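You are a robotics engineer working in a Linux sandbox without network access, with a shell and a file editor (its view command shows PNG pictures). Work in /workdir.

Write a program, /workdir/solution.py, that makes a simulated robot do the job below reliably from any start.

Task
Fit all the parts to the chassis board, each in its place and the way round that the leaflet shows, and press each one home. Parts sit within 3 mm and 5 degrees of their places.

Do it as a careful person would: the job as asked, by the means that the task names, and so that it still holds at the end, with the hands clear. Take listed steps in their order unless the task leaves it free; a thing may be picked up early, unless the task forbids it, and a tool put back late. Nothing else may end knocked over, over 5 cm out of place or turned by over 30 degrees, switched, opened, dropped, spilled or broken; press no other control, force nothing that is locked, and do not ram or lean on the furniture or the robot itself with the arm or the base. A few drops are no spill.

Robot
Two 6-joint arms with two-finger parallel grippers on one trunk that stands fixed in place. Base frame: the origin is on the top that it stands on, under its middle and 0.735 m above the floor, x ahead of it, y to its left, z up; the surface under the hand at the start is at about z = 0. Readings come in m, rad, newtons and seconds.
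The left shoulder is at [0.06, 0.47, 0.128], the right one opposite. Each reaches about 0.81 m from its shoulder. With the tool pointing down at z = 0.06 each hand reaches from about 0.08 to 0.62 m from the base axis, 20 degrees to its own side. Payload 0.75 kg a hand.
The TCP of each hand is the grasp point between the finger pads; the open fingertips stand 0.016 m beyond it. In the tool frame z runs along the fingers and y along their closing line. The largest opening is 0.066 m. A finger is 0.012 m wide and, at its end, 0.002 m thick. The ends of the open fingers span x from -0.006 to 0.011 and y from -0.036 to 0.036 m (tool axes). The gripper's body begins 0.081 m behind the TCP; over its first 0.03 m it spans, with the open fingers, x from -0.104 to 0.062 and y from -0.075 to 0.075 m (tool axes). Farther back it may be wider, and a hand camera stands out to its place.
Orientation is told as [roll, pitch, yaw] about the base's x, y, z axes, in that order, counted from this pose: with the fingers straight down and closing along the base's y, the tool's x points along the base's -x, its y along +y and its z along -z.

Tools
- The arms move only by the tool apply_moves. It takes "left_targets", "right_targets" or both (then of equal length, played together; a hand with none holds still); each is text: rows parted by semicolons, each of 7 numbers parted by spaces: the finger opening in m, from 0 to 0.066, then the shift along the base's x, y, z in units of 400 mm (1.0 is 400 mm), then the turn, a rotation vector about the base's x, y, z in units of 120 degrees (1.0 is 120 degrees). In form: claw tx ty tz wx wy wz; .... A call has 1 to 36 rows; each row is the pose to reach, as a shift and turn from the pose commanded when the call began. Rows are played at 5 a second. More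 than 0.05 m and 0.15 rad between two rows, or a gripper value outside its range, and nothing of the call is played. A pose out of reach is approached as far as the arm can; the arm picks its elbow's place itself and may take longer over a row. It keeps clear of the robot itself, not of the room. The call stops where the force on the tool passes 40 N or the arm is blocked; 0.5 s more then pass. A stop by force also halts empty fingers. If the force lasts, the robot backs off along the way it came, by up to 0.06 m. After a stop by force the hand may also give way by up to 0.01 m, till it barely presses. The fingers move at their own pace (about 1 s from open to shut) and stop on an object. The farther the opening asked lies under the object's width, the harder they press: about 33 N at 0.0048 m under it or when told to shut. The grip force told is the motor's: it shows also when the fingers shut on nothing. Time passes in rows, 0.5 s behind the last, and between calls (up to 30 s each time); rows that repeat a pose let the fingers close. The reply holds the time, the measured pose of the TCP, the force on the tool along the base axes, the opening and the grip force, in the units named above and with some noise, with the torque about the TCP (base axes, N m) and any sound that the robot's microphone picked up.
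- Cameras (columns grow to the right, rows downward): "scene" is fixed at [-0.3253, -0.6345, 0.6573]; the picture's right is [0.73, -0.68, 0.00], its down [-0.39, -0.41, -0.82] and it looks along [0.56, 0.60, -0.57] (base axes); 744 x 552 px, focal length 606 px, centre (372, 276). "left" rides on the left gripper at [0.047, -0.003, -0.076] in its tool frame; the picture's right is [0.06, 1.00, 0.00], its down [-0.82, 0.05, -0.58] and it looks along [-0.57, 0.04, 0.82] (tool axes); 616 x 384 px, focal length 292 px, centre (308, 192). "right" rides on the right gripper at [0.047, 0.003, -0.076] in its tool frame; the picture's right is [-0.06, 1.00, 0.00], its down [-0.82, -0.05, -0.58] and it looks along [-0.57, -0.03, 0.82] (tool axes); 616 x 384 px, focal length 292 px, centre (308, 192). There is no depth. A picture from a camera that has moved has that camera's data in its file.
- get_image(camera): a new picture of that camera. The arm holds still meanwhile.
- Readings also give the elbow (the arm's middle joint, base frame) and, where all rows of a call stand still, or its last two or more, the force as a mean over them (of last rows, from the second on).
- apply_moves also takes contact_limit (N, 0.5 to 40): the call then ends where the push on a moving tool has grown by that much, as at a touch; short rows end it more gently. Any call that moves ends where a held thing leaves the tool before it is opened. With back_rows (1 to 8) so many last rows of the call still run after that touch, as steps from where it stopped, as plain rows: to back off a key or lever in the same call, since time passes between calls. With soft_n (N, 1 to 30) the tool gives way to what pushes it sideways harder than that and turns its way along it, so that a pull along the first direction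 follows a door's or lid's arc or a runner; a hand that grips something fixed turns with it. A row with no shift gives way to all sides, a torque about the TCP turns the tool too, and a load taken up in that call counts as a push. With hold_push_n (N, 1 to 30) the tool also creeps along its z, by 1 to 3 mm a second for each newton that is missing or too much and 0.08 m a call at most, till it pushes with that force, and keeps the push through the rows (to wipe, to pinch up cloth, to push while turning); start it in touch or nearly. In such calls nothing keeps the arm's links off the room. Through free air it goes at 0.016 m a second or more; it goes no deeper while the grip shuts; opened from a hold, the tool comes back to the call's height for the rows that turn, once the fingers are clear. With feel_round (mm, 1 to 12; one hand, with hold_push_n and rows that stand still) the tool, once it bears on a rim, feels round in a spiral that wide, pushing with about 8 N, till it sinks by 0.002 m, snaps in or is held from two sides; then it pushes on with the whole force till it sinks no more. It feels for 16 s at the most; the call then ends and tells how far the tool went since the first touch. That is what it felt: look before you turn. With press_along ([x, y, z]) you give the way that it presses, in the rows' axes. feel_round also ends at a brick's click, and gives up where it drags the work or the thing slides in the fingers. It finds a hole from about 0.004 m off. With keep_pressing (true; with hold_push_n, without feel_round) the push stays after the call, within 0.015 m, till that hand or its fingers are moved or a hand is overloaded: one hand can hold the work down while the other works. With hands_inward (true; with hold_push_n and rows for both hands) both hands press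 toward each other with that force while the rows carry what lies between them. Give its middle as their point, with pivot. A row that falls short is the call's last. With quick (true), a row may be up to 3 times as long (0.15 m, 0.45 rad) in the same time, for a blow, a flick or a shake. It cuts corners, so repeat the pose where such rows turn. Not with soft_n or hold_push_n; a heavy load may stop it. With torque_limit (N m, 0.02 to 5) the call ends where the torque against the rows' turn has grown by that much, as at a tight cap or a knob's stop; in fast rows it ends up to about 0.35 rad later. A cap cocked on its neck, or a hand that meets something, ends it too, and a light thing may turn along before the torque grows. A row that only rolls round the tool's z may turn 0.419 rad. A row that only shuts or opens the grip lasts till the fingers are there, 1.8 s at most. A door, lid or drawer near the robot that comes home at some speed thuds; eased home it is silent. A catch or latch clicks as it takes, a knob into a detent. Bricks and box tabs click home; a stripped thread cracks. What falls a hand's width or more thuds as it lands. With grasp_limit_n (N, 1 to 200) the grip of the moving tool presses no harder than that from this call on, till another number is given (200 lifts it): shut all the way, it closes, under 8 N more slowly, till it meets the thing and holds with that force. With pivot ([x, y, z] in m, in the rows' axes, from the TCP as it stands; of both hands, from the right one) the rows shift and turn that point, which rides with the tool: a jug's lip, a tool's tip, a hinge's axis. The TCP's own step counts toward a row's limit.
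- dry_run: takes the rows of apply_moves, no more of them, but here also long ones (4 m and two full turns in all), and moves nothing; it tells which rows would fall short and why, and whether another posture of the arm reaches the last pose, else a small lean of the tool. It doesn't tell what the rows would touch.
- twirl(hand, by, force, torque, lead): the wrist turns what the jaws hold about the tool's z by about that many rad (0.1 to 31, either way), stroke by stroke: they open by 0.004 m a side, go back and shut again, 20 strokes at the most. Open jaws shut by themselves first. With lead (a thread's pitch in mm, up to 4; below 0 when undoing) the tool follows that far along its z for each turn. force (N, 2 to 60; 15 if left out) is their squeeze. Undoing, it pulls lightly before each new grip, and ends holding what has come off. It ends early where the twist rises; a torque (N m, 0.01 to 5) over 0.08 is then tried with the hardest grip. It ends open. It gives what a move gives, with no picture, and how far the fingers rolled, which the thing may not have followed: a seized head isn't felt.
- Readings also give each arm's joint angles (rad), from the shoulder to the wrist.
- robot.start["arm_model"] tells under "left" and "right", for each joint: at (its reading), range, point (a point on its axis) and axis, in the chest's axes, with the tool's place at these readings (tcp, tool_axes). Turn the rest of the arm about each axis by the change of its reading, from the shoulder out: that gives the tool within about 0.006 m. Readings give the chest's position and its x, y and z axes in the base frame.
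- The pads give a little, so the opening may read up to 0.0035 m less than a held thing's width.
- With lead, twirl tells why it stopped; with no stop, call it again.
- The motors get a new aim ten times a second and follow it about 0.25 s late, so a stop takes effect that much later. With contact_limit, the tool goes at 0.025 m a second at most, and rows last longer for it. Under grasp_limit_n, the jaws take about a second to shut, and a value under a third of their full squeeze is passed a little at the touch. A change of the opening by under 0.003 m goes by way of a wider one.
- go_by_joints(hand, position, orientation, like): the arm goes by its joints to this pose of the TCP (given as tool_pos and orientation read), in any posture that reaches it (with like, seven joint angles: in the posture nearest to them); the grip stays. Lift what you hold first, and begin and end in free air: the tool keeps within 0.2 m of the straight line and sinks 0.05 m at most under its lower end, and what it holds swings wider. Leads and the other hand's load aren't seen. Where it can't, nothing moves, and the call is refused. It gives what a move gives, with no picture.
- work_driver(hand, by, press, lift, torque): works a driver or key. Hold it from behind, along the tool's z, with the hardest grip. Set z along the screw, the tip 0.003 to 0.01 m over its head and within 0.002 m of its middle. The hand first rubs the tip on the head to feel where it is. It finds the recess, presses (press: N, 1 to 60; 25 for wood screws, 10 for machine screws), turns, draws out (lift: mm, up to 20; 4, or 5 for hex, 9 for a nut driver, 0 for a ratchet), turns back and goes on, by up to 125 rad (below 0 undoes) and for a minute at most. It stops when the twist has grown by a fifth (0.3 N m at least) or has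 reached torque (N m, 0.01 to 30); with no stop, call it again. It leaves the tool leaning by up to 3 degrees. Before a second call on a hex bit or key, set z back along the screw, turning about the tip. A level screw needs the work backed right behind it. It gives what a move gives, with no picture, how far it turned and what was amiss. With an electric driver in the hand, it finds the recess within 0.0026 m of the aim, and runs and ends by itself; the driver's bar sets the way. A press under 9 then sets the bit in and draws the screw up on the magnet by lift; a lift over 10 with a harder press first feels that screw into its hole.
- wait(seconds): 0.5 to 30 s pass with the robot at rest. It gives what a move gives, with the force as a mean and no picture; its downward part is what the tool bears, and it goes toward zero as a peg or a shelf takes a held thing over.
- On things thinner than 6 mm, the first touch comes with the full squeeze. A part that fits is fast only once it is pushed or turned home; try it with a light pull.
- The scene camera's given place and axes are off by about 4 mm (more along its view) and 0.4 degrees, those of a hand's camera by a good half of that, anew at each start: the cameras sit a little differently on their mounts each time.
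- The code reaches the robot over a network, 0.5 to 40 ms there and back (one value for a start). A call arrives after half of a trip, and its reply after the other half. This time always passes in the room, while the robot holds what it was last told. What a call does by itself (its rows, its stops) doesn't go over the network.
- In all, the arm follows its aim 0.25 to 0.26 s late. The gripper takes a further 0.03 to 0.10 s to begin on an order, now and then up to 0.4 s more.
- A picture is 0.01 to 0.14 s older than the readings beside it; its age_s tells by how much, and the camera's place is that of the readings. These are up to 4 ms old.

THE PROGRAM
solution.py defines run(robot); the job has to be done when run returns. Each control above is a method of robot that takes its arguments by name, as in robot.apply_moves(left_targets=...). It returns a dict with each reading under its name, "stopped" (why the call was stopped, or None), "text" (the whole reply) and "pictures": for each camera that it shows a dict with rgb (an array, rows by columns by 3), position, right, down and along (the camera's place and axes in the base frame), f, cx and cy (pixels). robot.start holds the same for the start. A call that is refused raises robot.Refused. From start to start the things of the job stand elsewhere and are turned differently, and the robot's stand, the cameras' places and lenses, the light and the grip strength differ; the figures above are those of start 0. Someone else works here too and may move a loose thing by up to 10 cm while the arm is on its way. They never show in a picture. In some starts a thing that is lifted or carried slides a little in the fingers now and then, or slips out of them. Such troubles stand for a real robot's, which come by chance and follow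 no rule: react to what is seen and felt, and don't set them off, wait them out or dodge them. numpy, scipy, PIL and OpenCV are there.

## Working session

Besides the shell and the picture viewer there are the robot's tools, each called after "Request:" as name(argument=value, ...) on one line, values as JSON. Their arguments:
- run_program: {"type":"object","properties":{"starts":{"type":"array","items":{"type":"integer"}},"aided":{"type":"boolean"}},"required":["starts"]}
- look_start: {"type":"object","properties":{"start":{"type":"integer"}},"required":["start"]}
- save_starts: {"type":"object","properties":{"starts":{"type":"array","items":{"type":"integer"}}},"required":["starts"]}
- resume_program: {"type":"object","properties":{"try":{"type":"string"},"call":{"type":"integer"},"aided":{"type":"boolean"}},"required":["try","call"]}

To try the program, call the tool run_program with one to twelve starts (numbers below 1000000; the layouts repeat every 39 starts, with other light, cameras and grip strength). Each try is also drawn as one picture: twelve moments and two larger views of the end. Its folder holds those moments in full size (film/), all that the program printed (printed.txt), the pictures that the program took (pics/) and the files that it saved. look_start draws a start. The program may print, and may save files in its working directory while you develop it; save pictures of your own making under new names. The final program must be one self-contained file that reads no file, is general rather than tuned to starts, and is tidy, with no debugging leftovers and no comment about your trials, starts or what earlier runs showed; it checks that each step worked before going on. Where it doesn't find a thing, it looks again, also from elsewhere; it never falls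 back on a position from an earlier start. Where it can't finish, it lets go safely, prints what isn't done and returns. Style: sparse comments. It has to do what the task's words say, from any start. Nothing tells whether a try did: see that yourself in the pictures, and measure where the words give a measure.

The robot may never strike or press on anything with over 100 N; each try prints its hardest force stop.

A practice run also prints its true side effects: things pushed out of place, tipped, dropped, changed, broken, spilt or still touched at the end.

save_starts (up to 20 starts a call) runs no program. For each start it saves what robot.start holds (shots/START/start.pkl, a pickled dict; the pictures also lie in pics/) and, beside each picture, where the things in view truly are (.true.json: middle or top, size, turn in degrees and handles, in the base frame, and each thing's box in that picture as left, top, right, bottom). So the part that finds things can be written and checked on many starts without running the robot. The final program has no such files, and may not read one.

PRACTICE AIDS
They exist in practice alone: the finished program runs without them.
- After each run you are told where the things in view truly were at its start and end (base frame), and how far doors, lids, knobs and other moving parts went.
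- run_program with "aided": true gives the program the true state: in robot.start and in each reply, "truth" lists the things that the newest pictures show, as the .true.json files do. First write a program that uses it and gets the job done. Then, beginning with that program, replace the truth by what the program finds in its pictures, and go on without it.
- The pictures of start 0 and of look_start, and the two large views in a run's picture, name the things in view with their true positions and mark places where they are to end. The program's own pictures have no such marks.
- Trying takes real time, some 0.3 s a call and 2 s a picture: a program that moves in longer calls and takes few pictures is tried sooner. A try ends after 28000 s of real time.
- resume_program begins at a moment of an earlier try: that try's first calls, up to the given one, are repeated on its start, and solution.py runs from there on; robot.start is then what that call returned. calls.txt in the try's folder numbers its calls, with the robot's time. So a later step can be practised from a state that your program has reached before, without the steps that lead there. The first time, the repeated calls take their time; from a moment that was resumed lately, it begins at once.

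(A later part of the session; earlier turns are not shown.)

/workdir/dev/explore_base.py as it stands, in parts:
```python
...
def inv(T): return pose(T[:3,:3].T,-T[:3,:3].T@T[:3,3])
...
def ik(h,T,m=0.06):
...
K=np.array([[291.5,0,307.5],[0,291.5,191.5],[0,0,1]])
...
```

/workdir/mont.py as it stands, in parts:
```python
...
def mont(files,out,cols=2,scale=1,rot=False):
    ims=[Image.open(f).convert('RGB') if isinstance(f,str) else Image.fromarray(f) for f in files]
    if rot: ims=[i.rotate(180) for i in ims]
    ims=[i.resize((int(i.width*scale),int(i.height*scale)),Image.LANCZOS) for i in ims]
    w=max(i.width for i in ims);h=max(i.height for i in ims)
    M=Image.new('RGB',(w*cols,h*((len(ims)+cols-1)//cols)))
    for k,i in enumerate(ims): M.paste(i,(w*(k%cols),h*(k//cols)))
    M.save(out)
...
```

View /workdir/tmp/m.png

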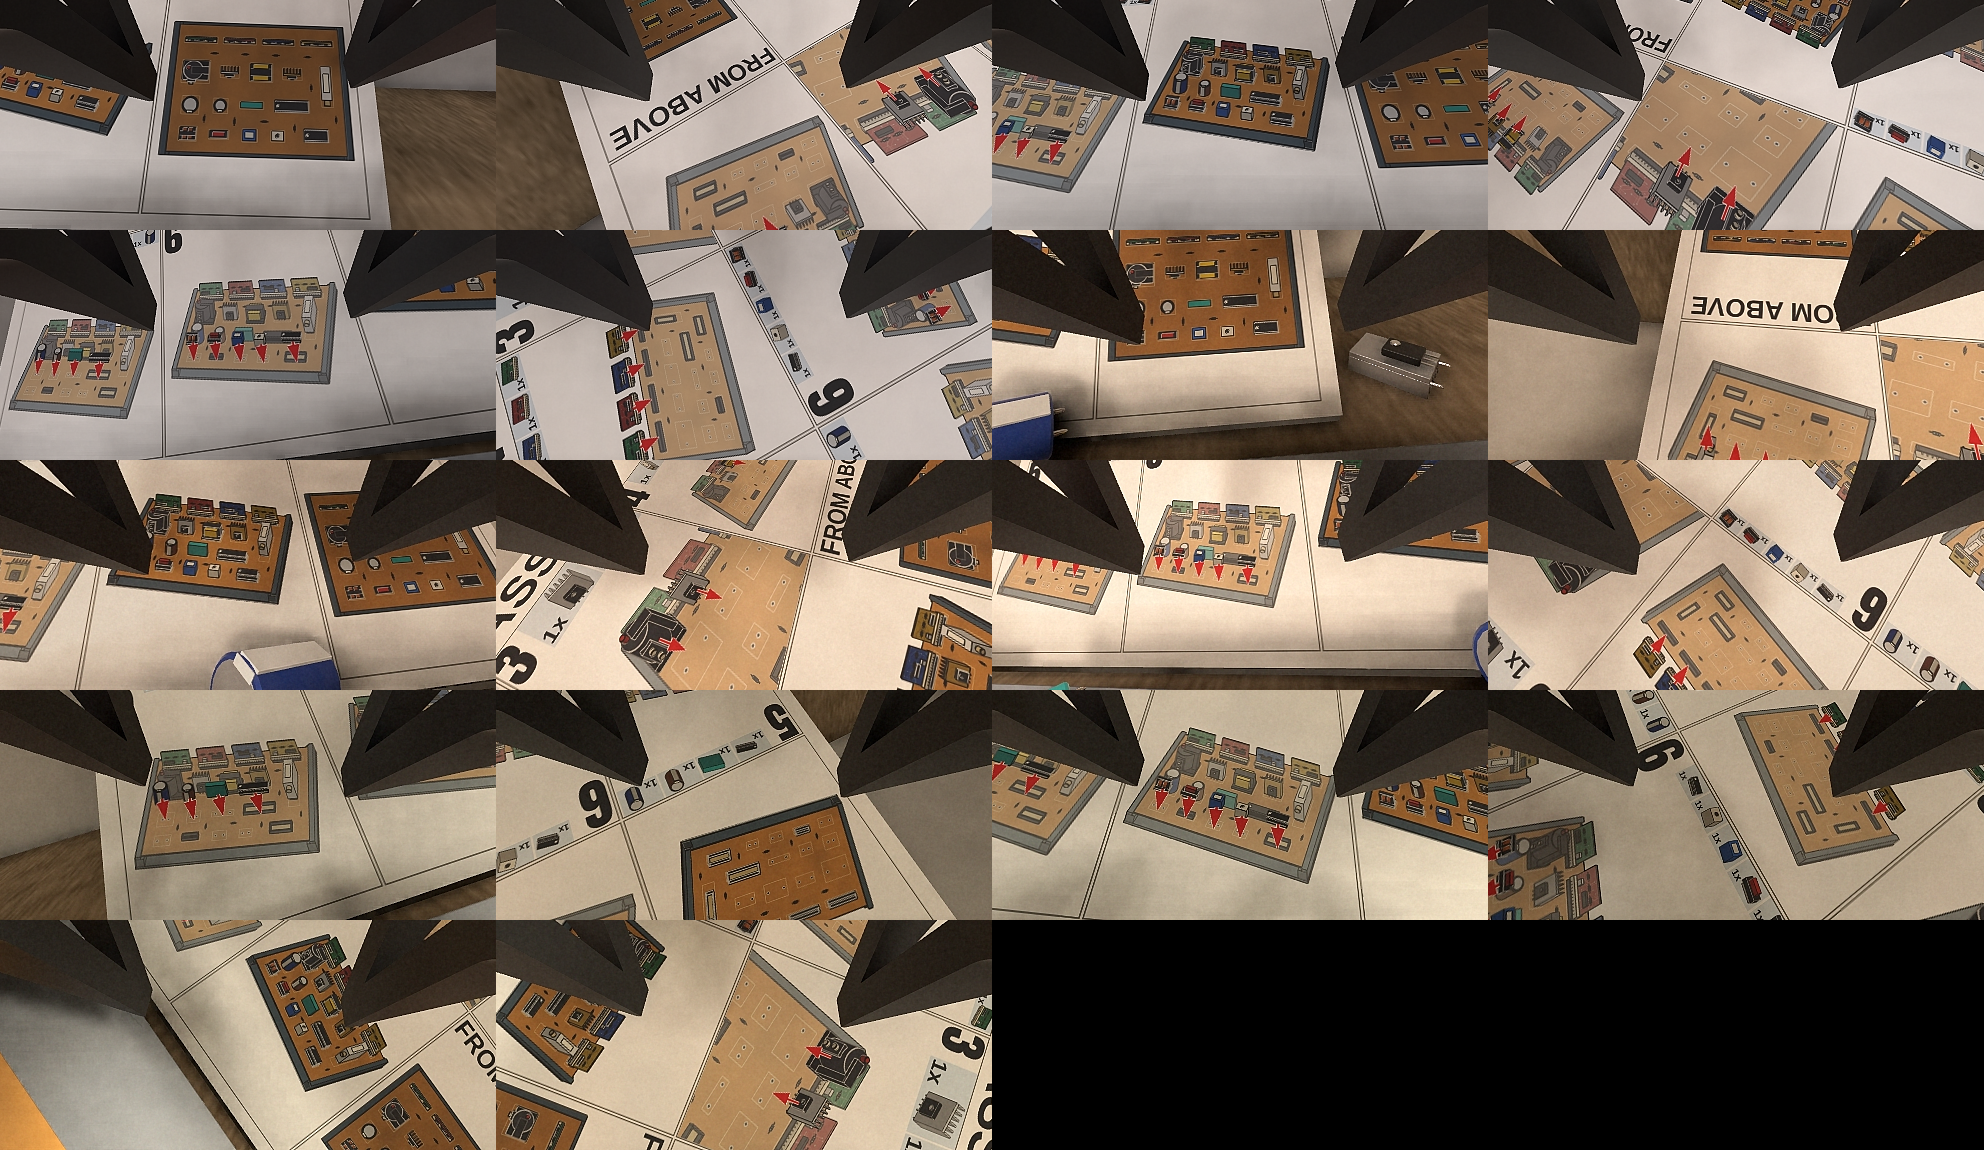

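```bash
cd /workdir/dev; python3 - <<'E'
from cal import *
sys.path.insert(0,'..'); from mont import mont
I=[i[::-1,::-1] for i in pickle.load(open('../tmp/leaf.pkl','rb'))]
z=lambda a,k:cv2.resize(np.clip((a/255.)**.75*280,0,255).astype(np.uint8),None,fx=k,fy=k,interpolation=cv2.INTER_CUBIC)
mont([z(I[0][20:160,160:350],4.2),z(I[2][25:150,150:335],4.3),z(I[17][100:230,260:420][::-1,::-1],4.3),pickle.load(open('../shots/14/start.pkl','rb'))['pictures']['scene']['rgb']],'../tmp/m.png',2)
L=pickle.load(open('../runs/008_start14/log.pkl','rb'))
print(L[301][1]['left_targets'].count(';')+1, ik('left',L[299][3]['left']),ik('left',L[301][3]['left']))
E
```

```text
8 [-0.1649 -0.0951  0.247  -0.1383  1.5644 -1.391 ] [ 0.6837 -0.1092  0.3963 -0.2327  1.7932  0.0066]
```

View /workdir/tmp/m.png

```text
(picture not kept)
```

```bash
cd /workdir/dev
cat > crops.py <<'E'
from cal import *
sys.path.insert(0,'..'); from mont import mont
SHARP={(0,'right'):2.6,(35,'left'):3.9,(35,'right'):2.8,(21,'left'):3.6,(21,'right'):3.1,(15,'left'):3.4,(15,'right'):2.8,(20,'left'):2.7,(20,'right'):4.1,(29,'left'):2.3,(29,'right'):3.8,(5,'left'):2.7,(5,'right'):3.3,(8,'left'):2.5,(8,'right'):2.0,(14,'left'):2.6,(14,'right'):2.8}
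def crop(f,p,span,n=310):
    C=f['W']; z=np.array(p)-C[:3,3]; d=np.linalg.norm(z); z/=d; x=np.cross(z,[0,0,1.]); x/=np.linalg.norm(x); R=np.c_[x,np.cross(z,x),z]
    Kv=np.array([[n*d/span,0,n/2-.5],[0,n*d/span,n/2-.5],[0,0,1]])
    im=cv2.warpPerspective(f['img'],K@C[:3,:3].T@R@np.linalg.inv(Kv),(n,n),flags=cv2.INTER_CUBIC|cv2.WARP_INVERSE_MAP)
    return (255*(im/max(150,np.percentile(im,99.5))).clip(0,1)**.7).astype(np.uint8)
if __name__=='__main__':
    D={}
    for s in (0,35,21,15,20,29,5,8,14):
        P,F=pickle.load(open(f'../tmp/008_start{s}.pkl','rb'))
        for k,f in enumerate(F):
            n=f['tag']
            if n in (None,'cal','survey','leaflet'): continue
            t=f['all'].get(n)
            if t is None: continue
            D.setdefault(n,[]).append((SHARP[s,f['h']],s,k,crop(f,t['centre'],np.linalg.norm(t['size'])*1.05)))
    pickle.dump(D,open('../tmp/crops.pkl','wb')); print({n:len(v) for n,v in D.items()})
E
python3 crops.py; cat > show.py <<'E'
from crops import *
D=pickle.load(open('../tmp/crops.pkl','rb')); ims=[]; m=int(sys.argv[1])
for a in sys.argv[2:]:
    n=[k for k in D if a in k][0]; v=sorted(D[n],key=lambda v:-v[0])[:max(m,16)]
    for i in np.linspace(0,len(v)-1,m).round().astype(int):
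        _,s,k,im=v[i]; cv2.putText(im,f'{s}:{k}',(3,14),0,.5,(255,255,0)); ims.append(im)
mont(ims,'../tmp/m.png',6)
E
python3 show.py 12 flyback 'yellow tr'
```

```text
{'mains choke': 40, 'yellow transformer': 41, 'silver heat sink': 39, 'blue relay': 19, 'yellow module card': 18, 'red module card': 18, 'long chip': 42, 'large blue capacitor': 39, 'tuner can': 38, 'delay line': 33, 'gold heat sink': 34, 'fuse carrier': 27, 'flyback transformer': 38, 'small brown capacitor': 33, 'green module card': 16, 'blue module card': 16, 'white thermistor': 9, 'short chip': 2}
```

View /workdir/tmp/m.png

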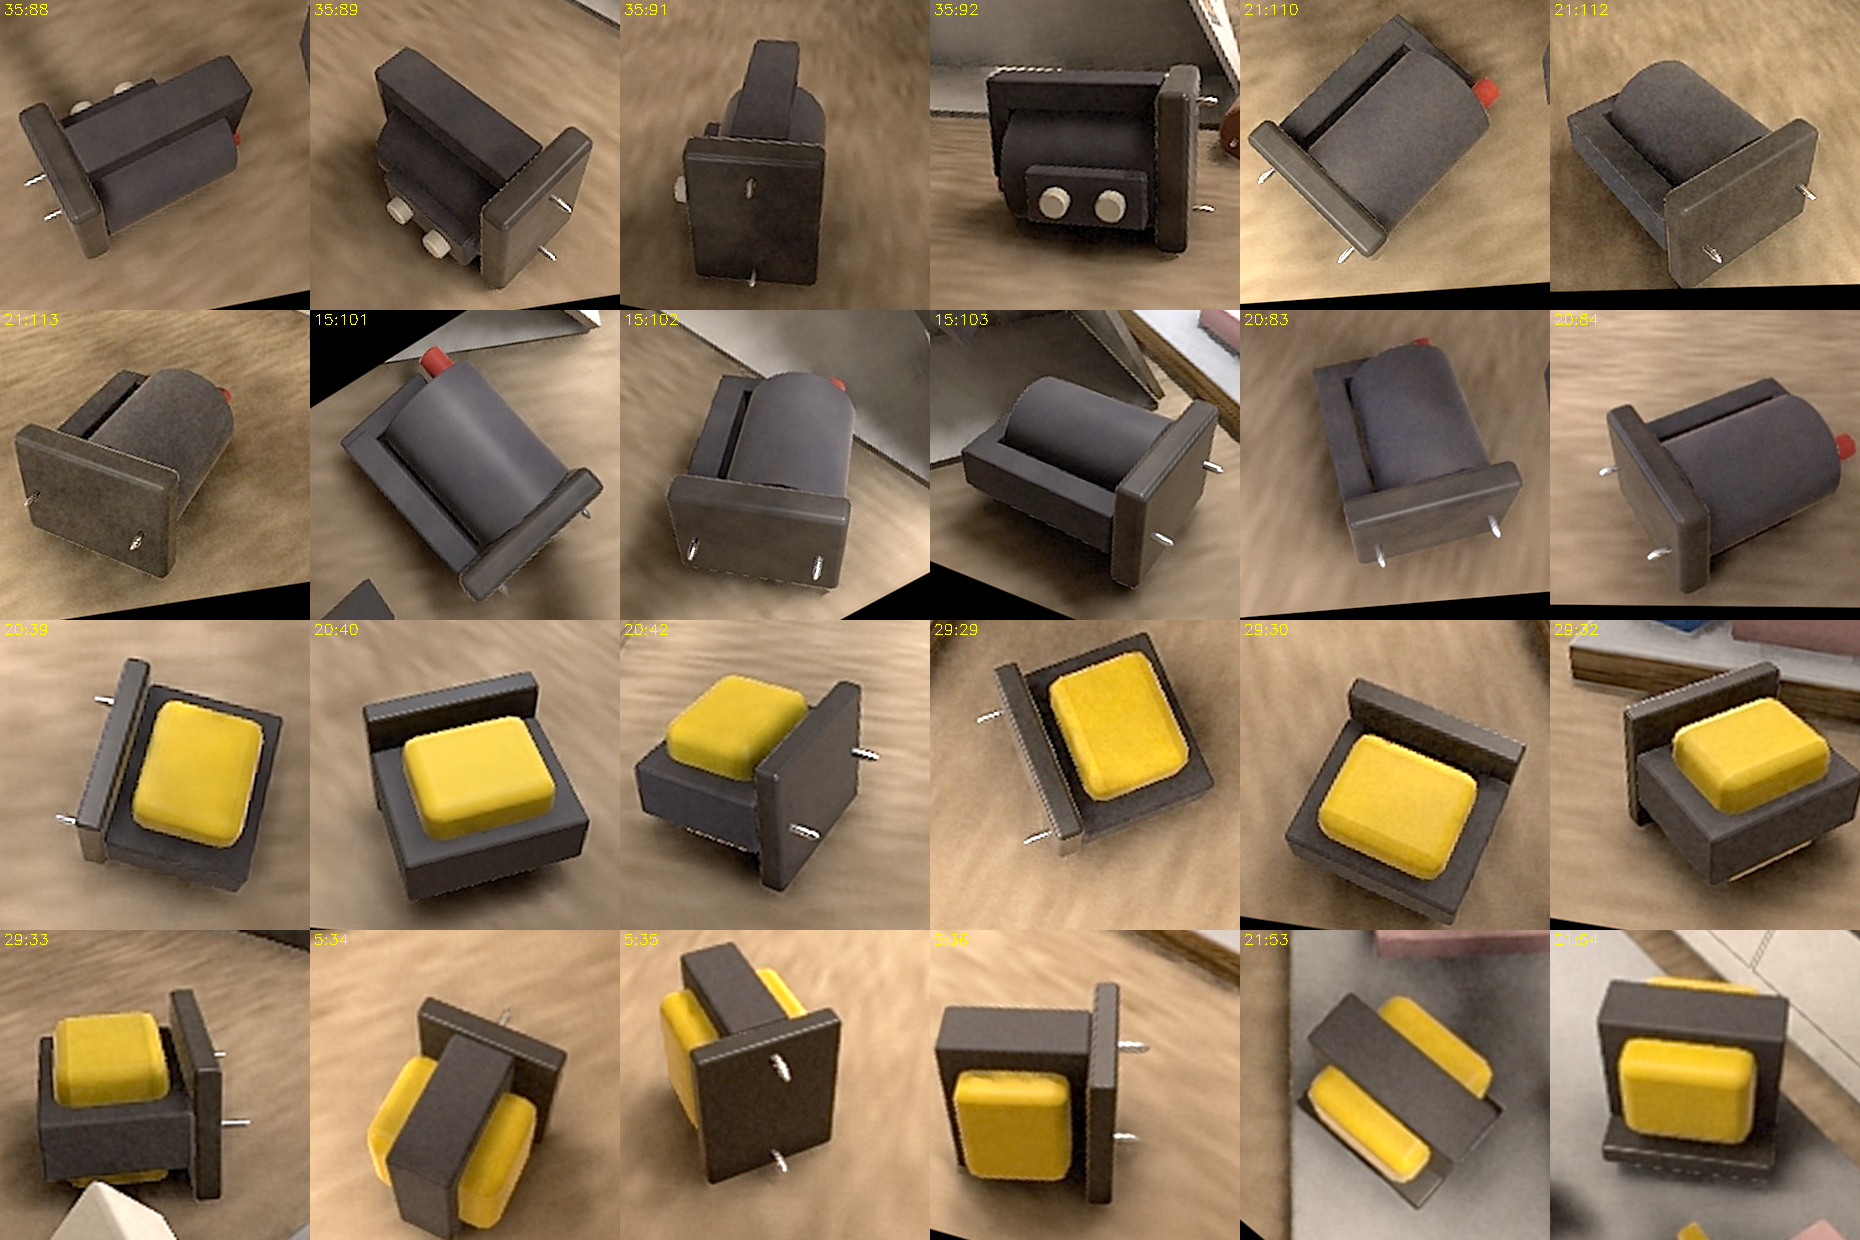

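```bash
cd /workdir; ls; ls dev runs tmp
```

```text
dev
mont.py
pics
runs
shots
solution.py
start0
survey.py
tmp
dev:
ba1.py
ba2.py
ba3.py
ba4.py
ba5.py
ba6.py
base0.py
cal.py
carve.py
crops.py
explore_base.py
holes.py
kin.py
mos.py
prep.py
servo.py
show.py

runs:
002_start1
004_start0
005_start0
005_start2
005_start3
006_start0
006_start20
007_start0
007_start14
007_start15
007_start2
007_start20
007_start21
007_start29
007_start35
007_start5
007_start8
008_start0
008_start14
008_start15
008_start20
008_start21
008_start29
008_start35
008_start5
008_start8

tmp:
007_start0.pkl
007_start14.pkl
007_start15.pkl
007_start20.pkl
007_start21.pkl
007_start29.pkl
007_start35.pkl
007_start5.pkl
007_start8.pkl
008_start0.pkl
008_start14.pkl
008_start15.pkl
008_start20.pkl
008_start21.pkl
008_start29.pkl
008_start35.pkl
008_start5.pkl
008_start8.pkl
a
ba1.pkl
ba2.pkl
ba5.pkl
board.png
crops.pkl
leaf.pkl
m.png
m0.png
m1.png
m2.png
m3.png
m4.png
m5.png
m6.png
```

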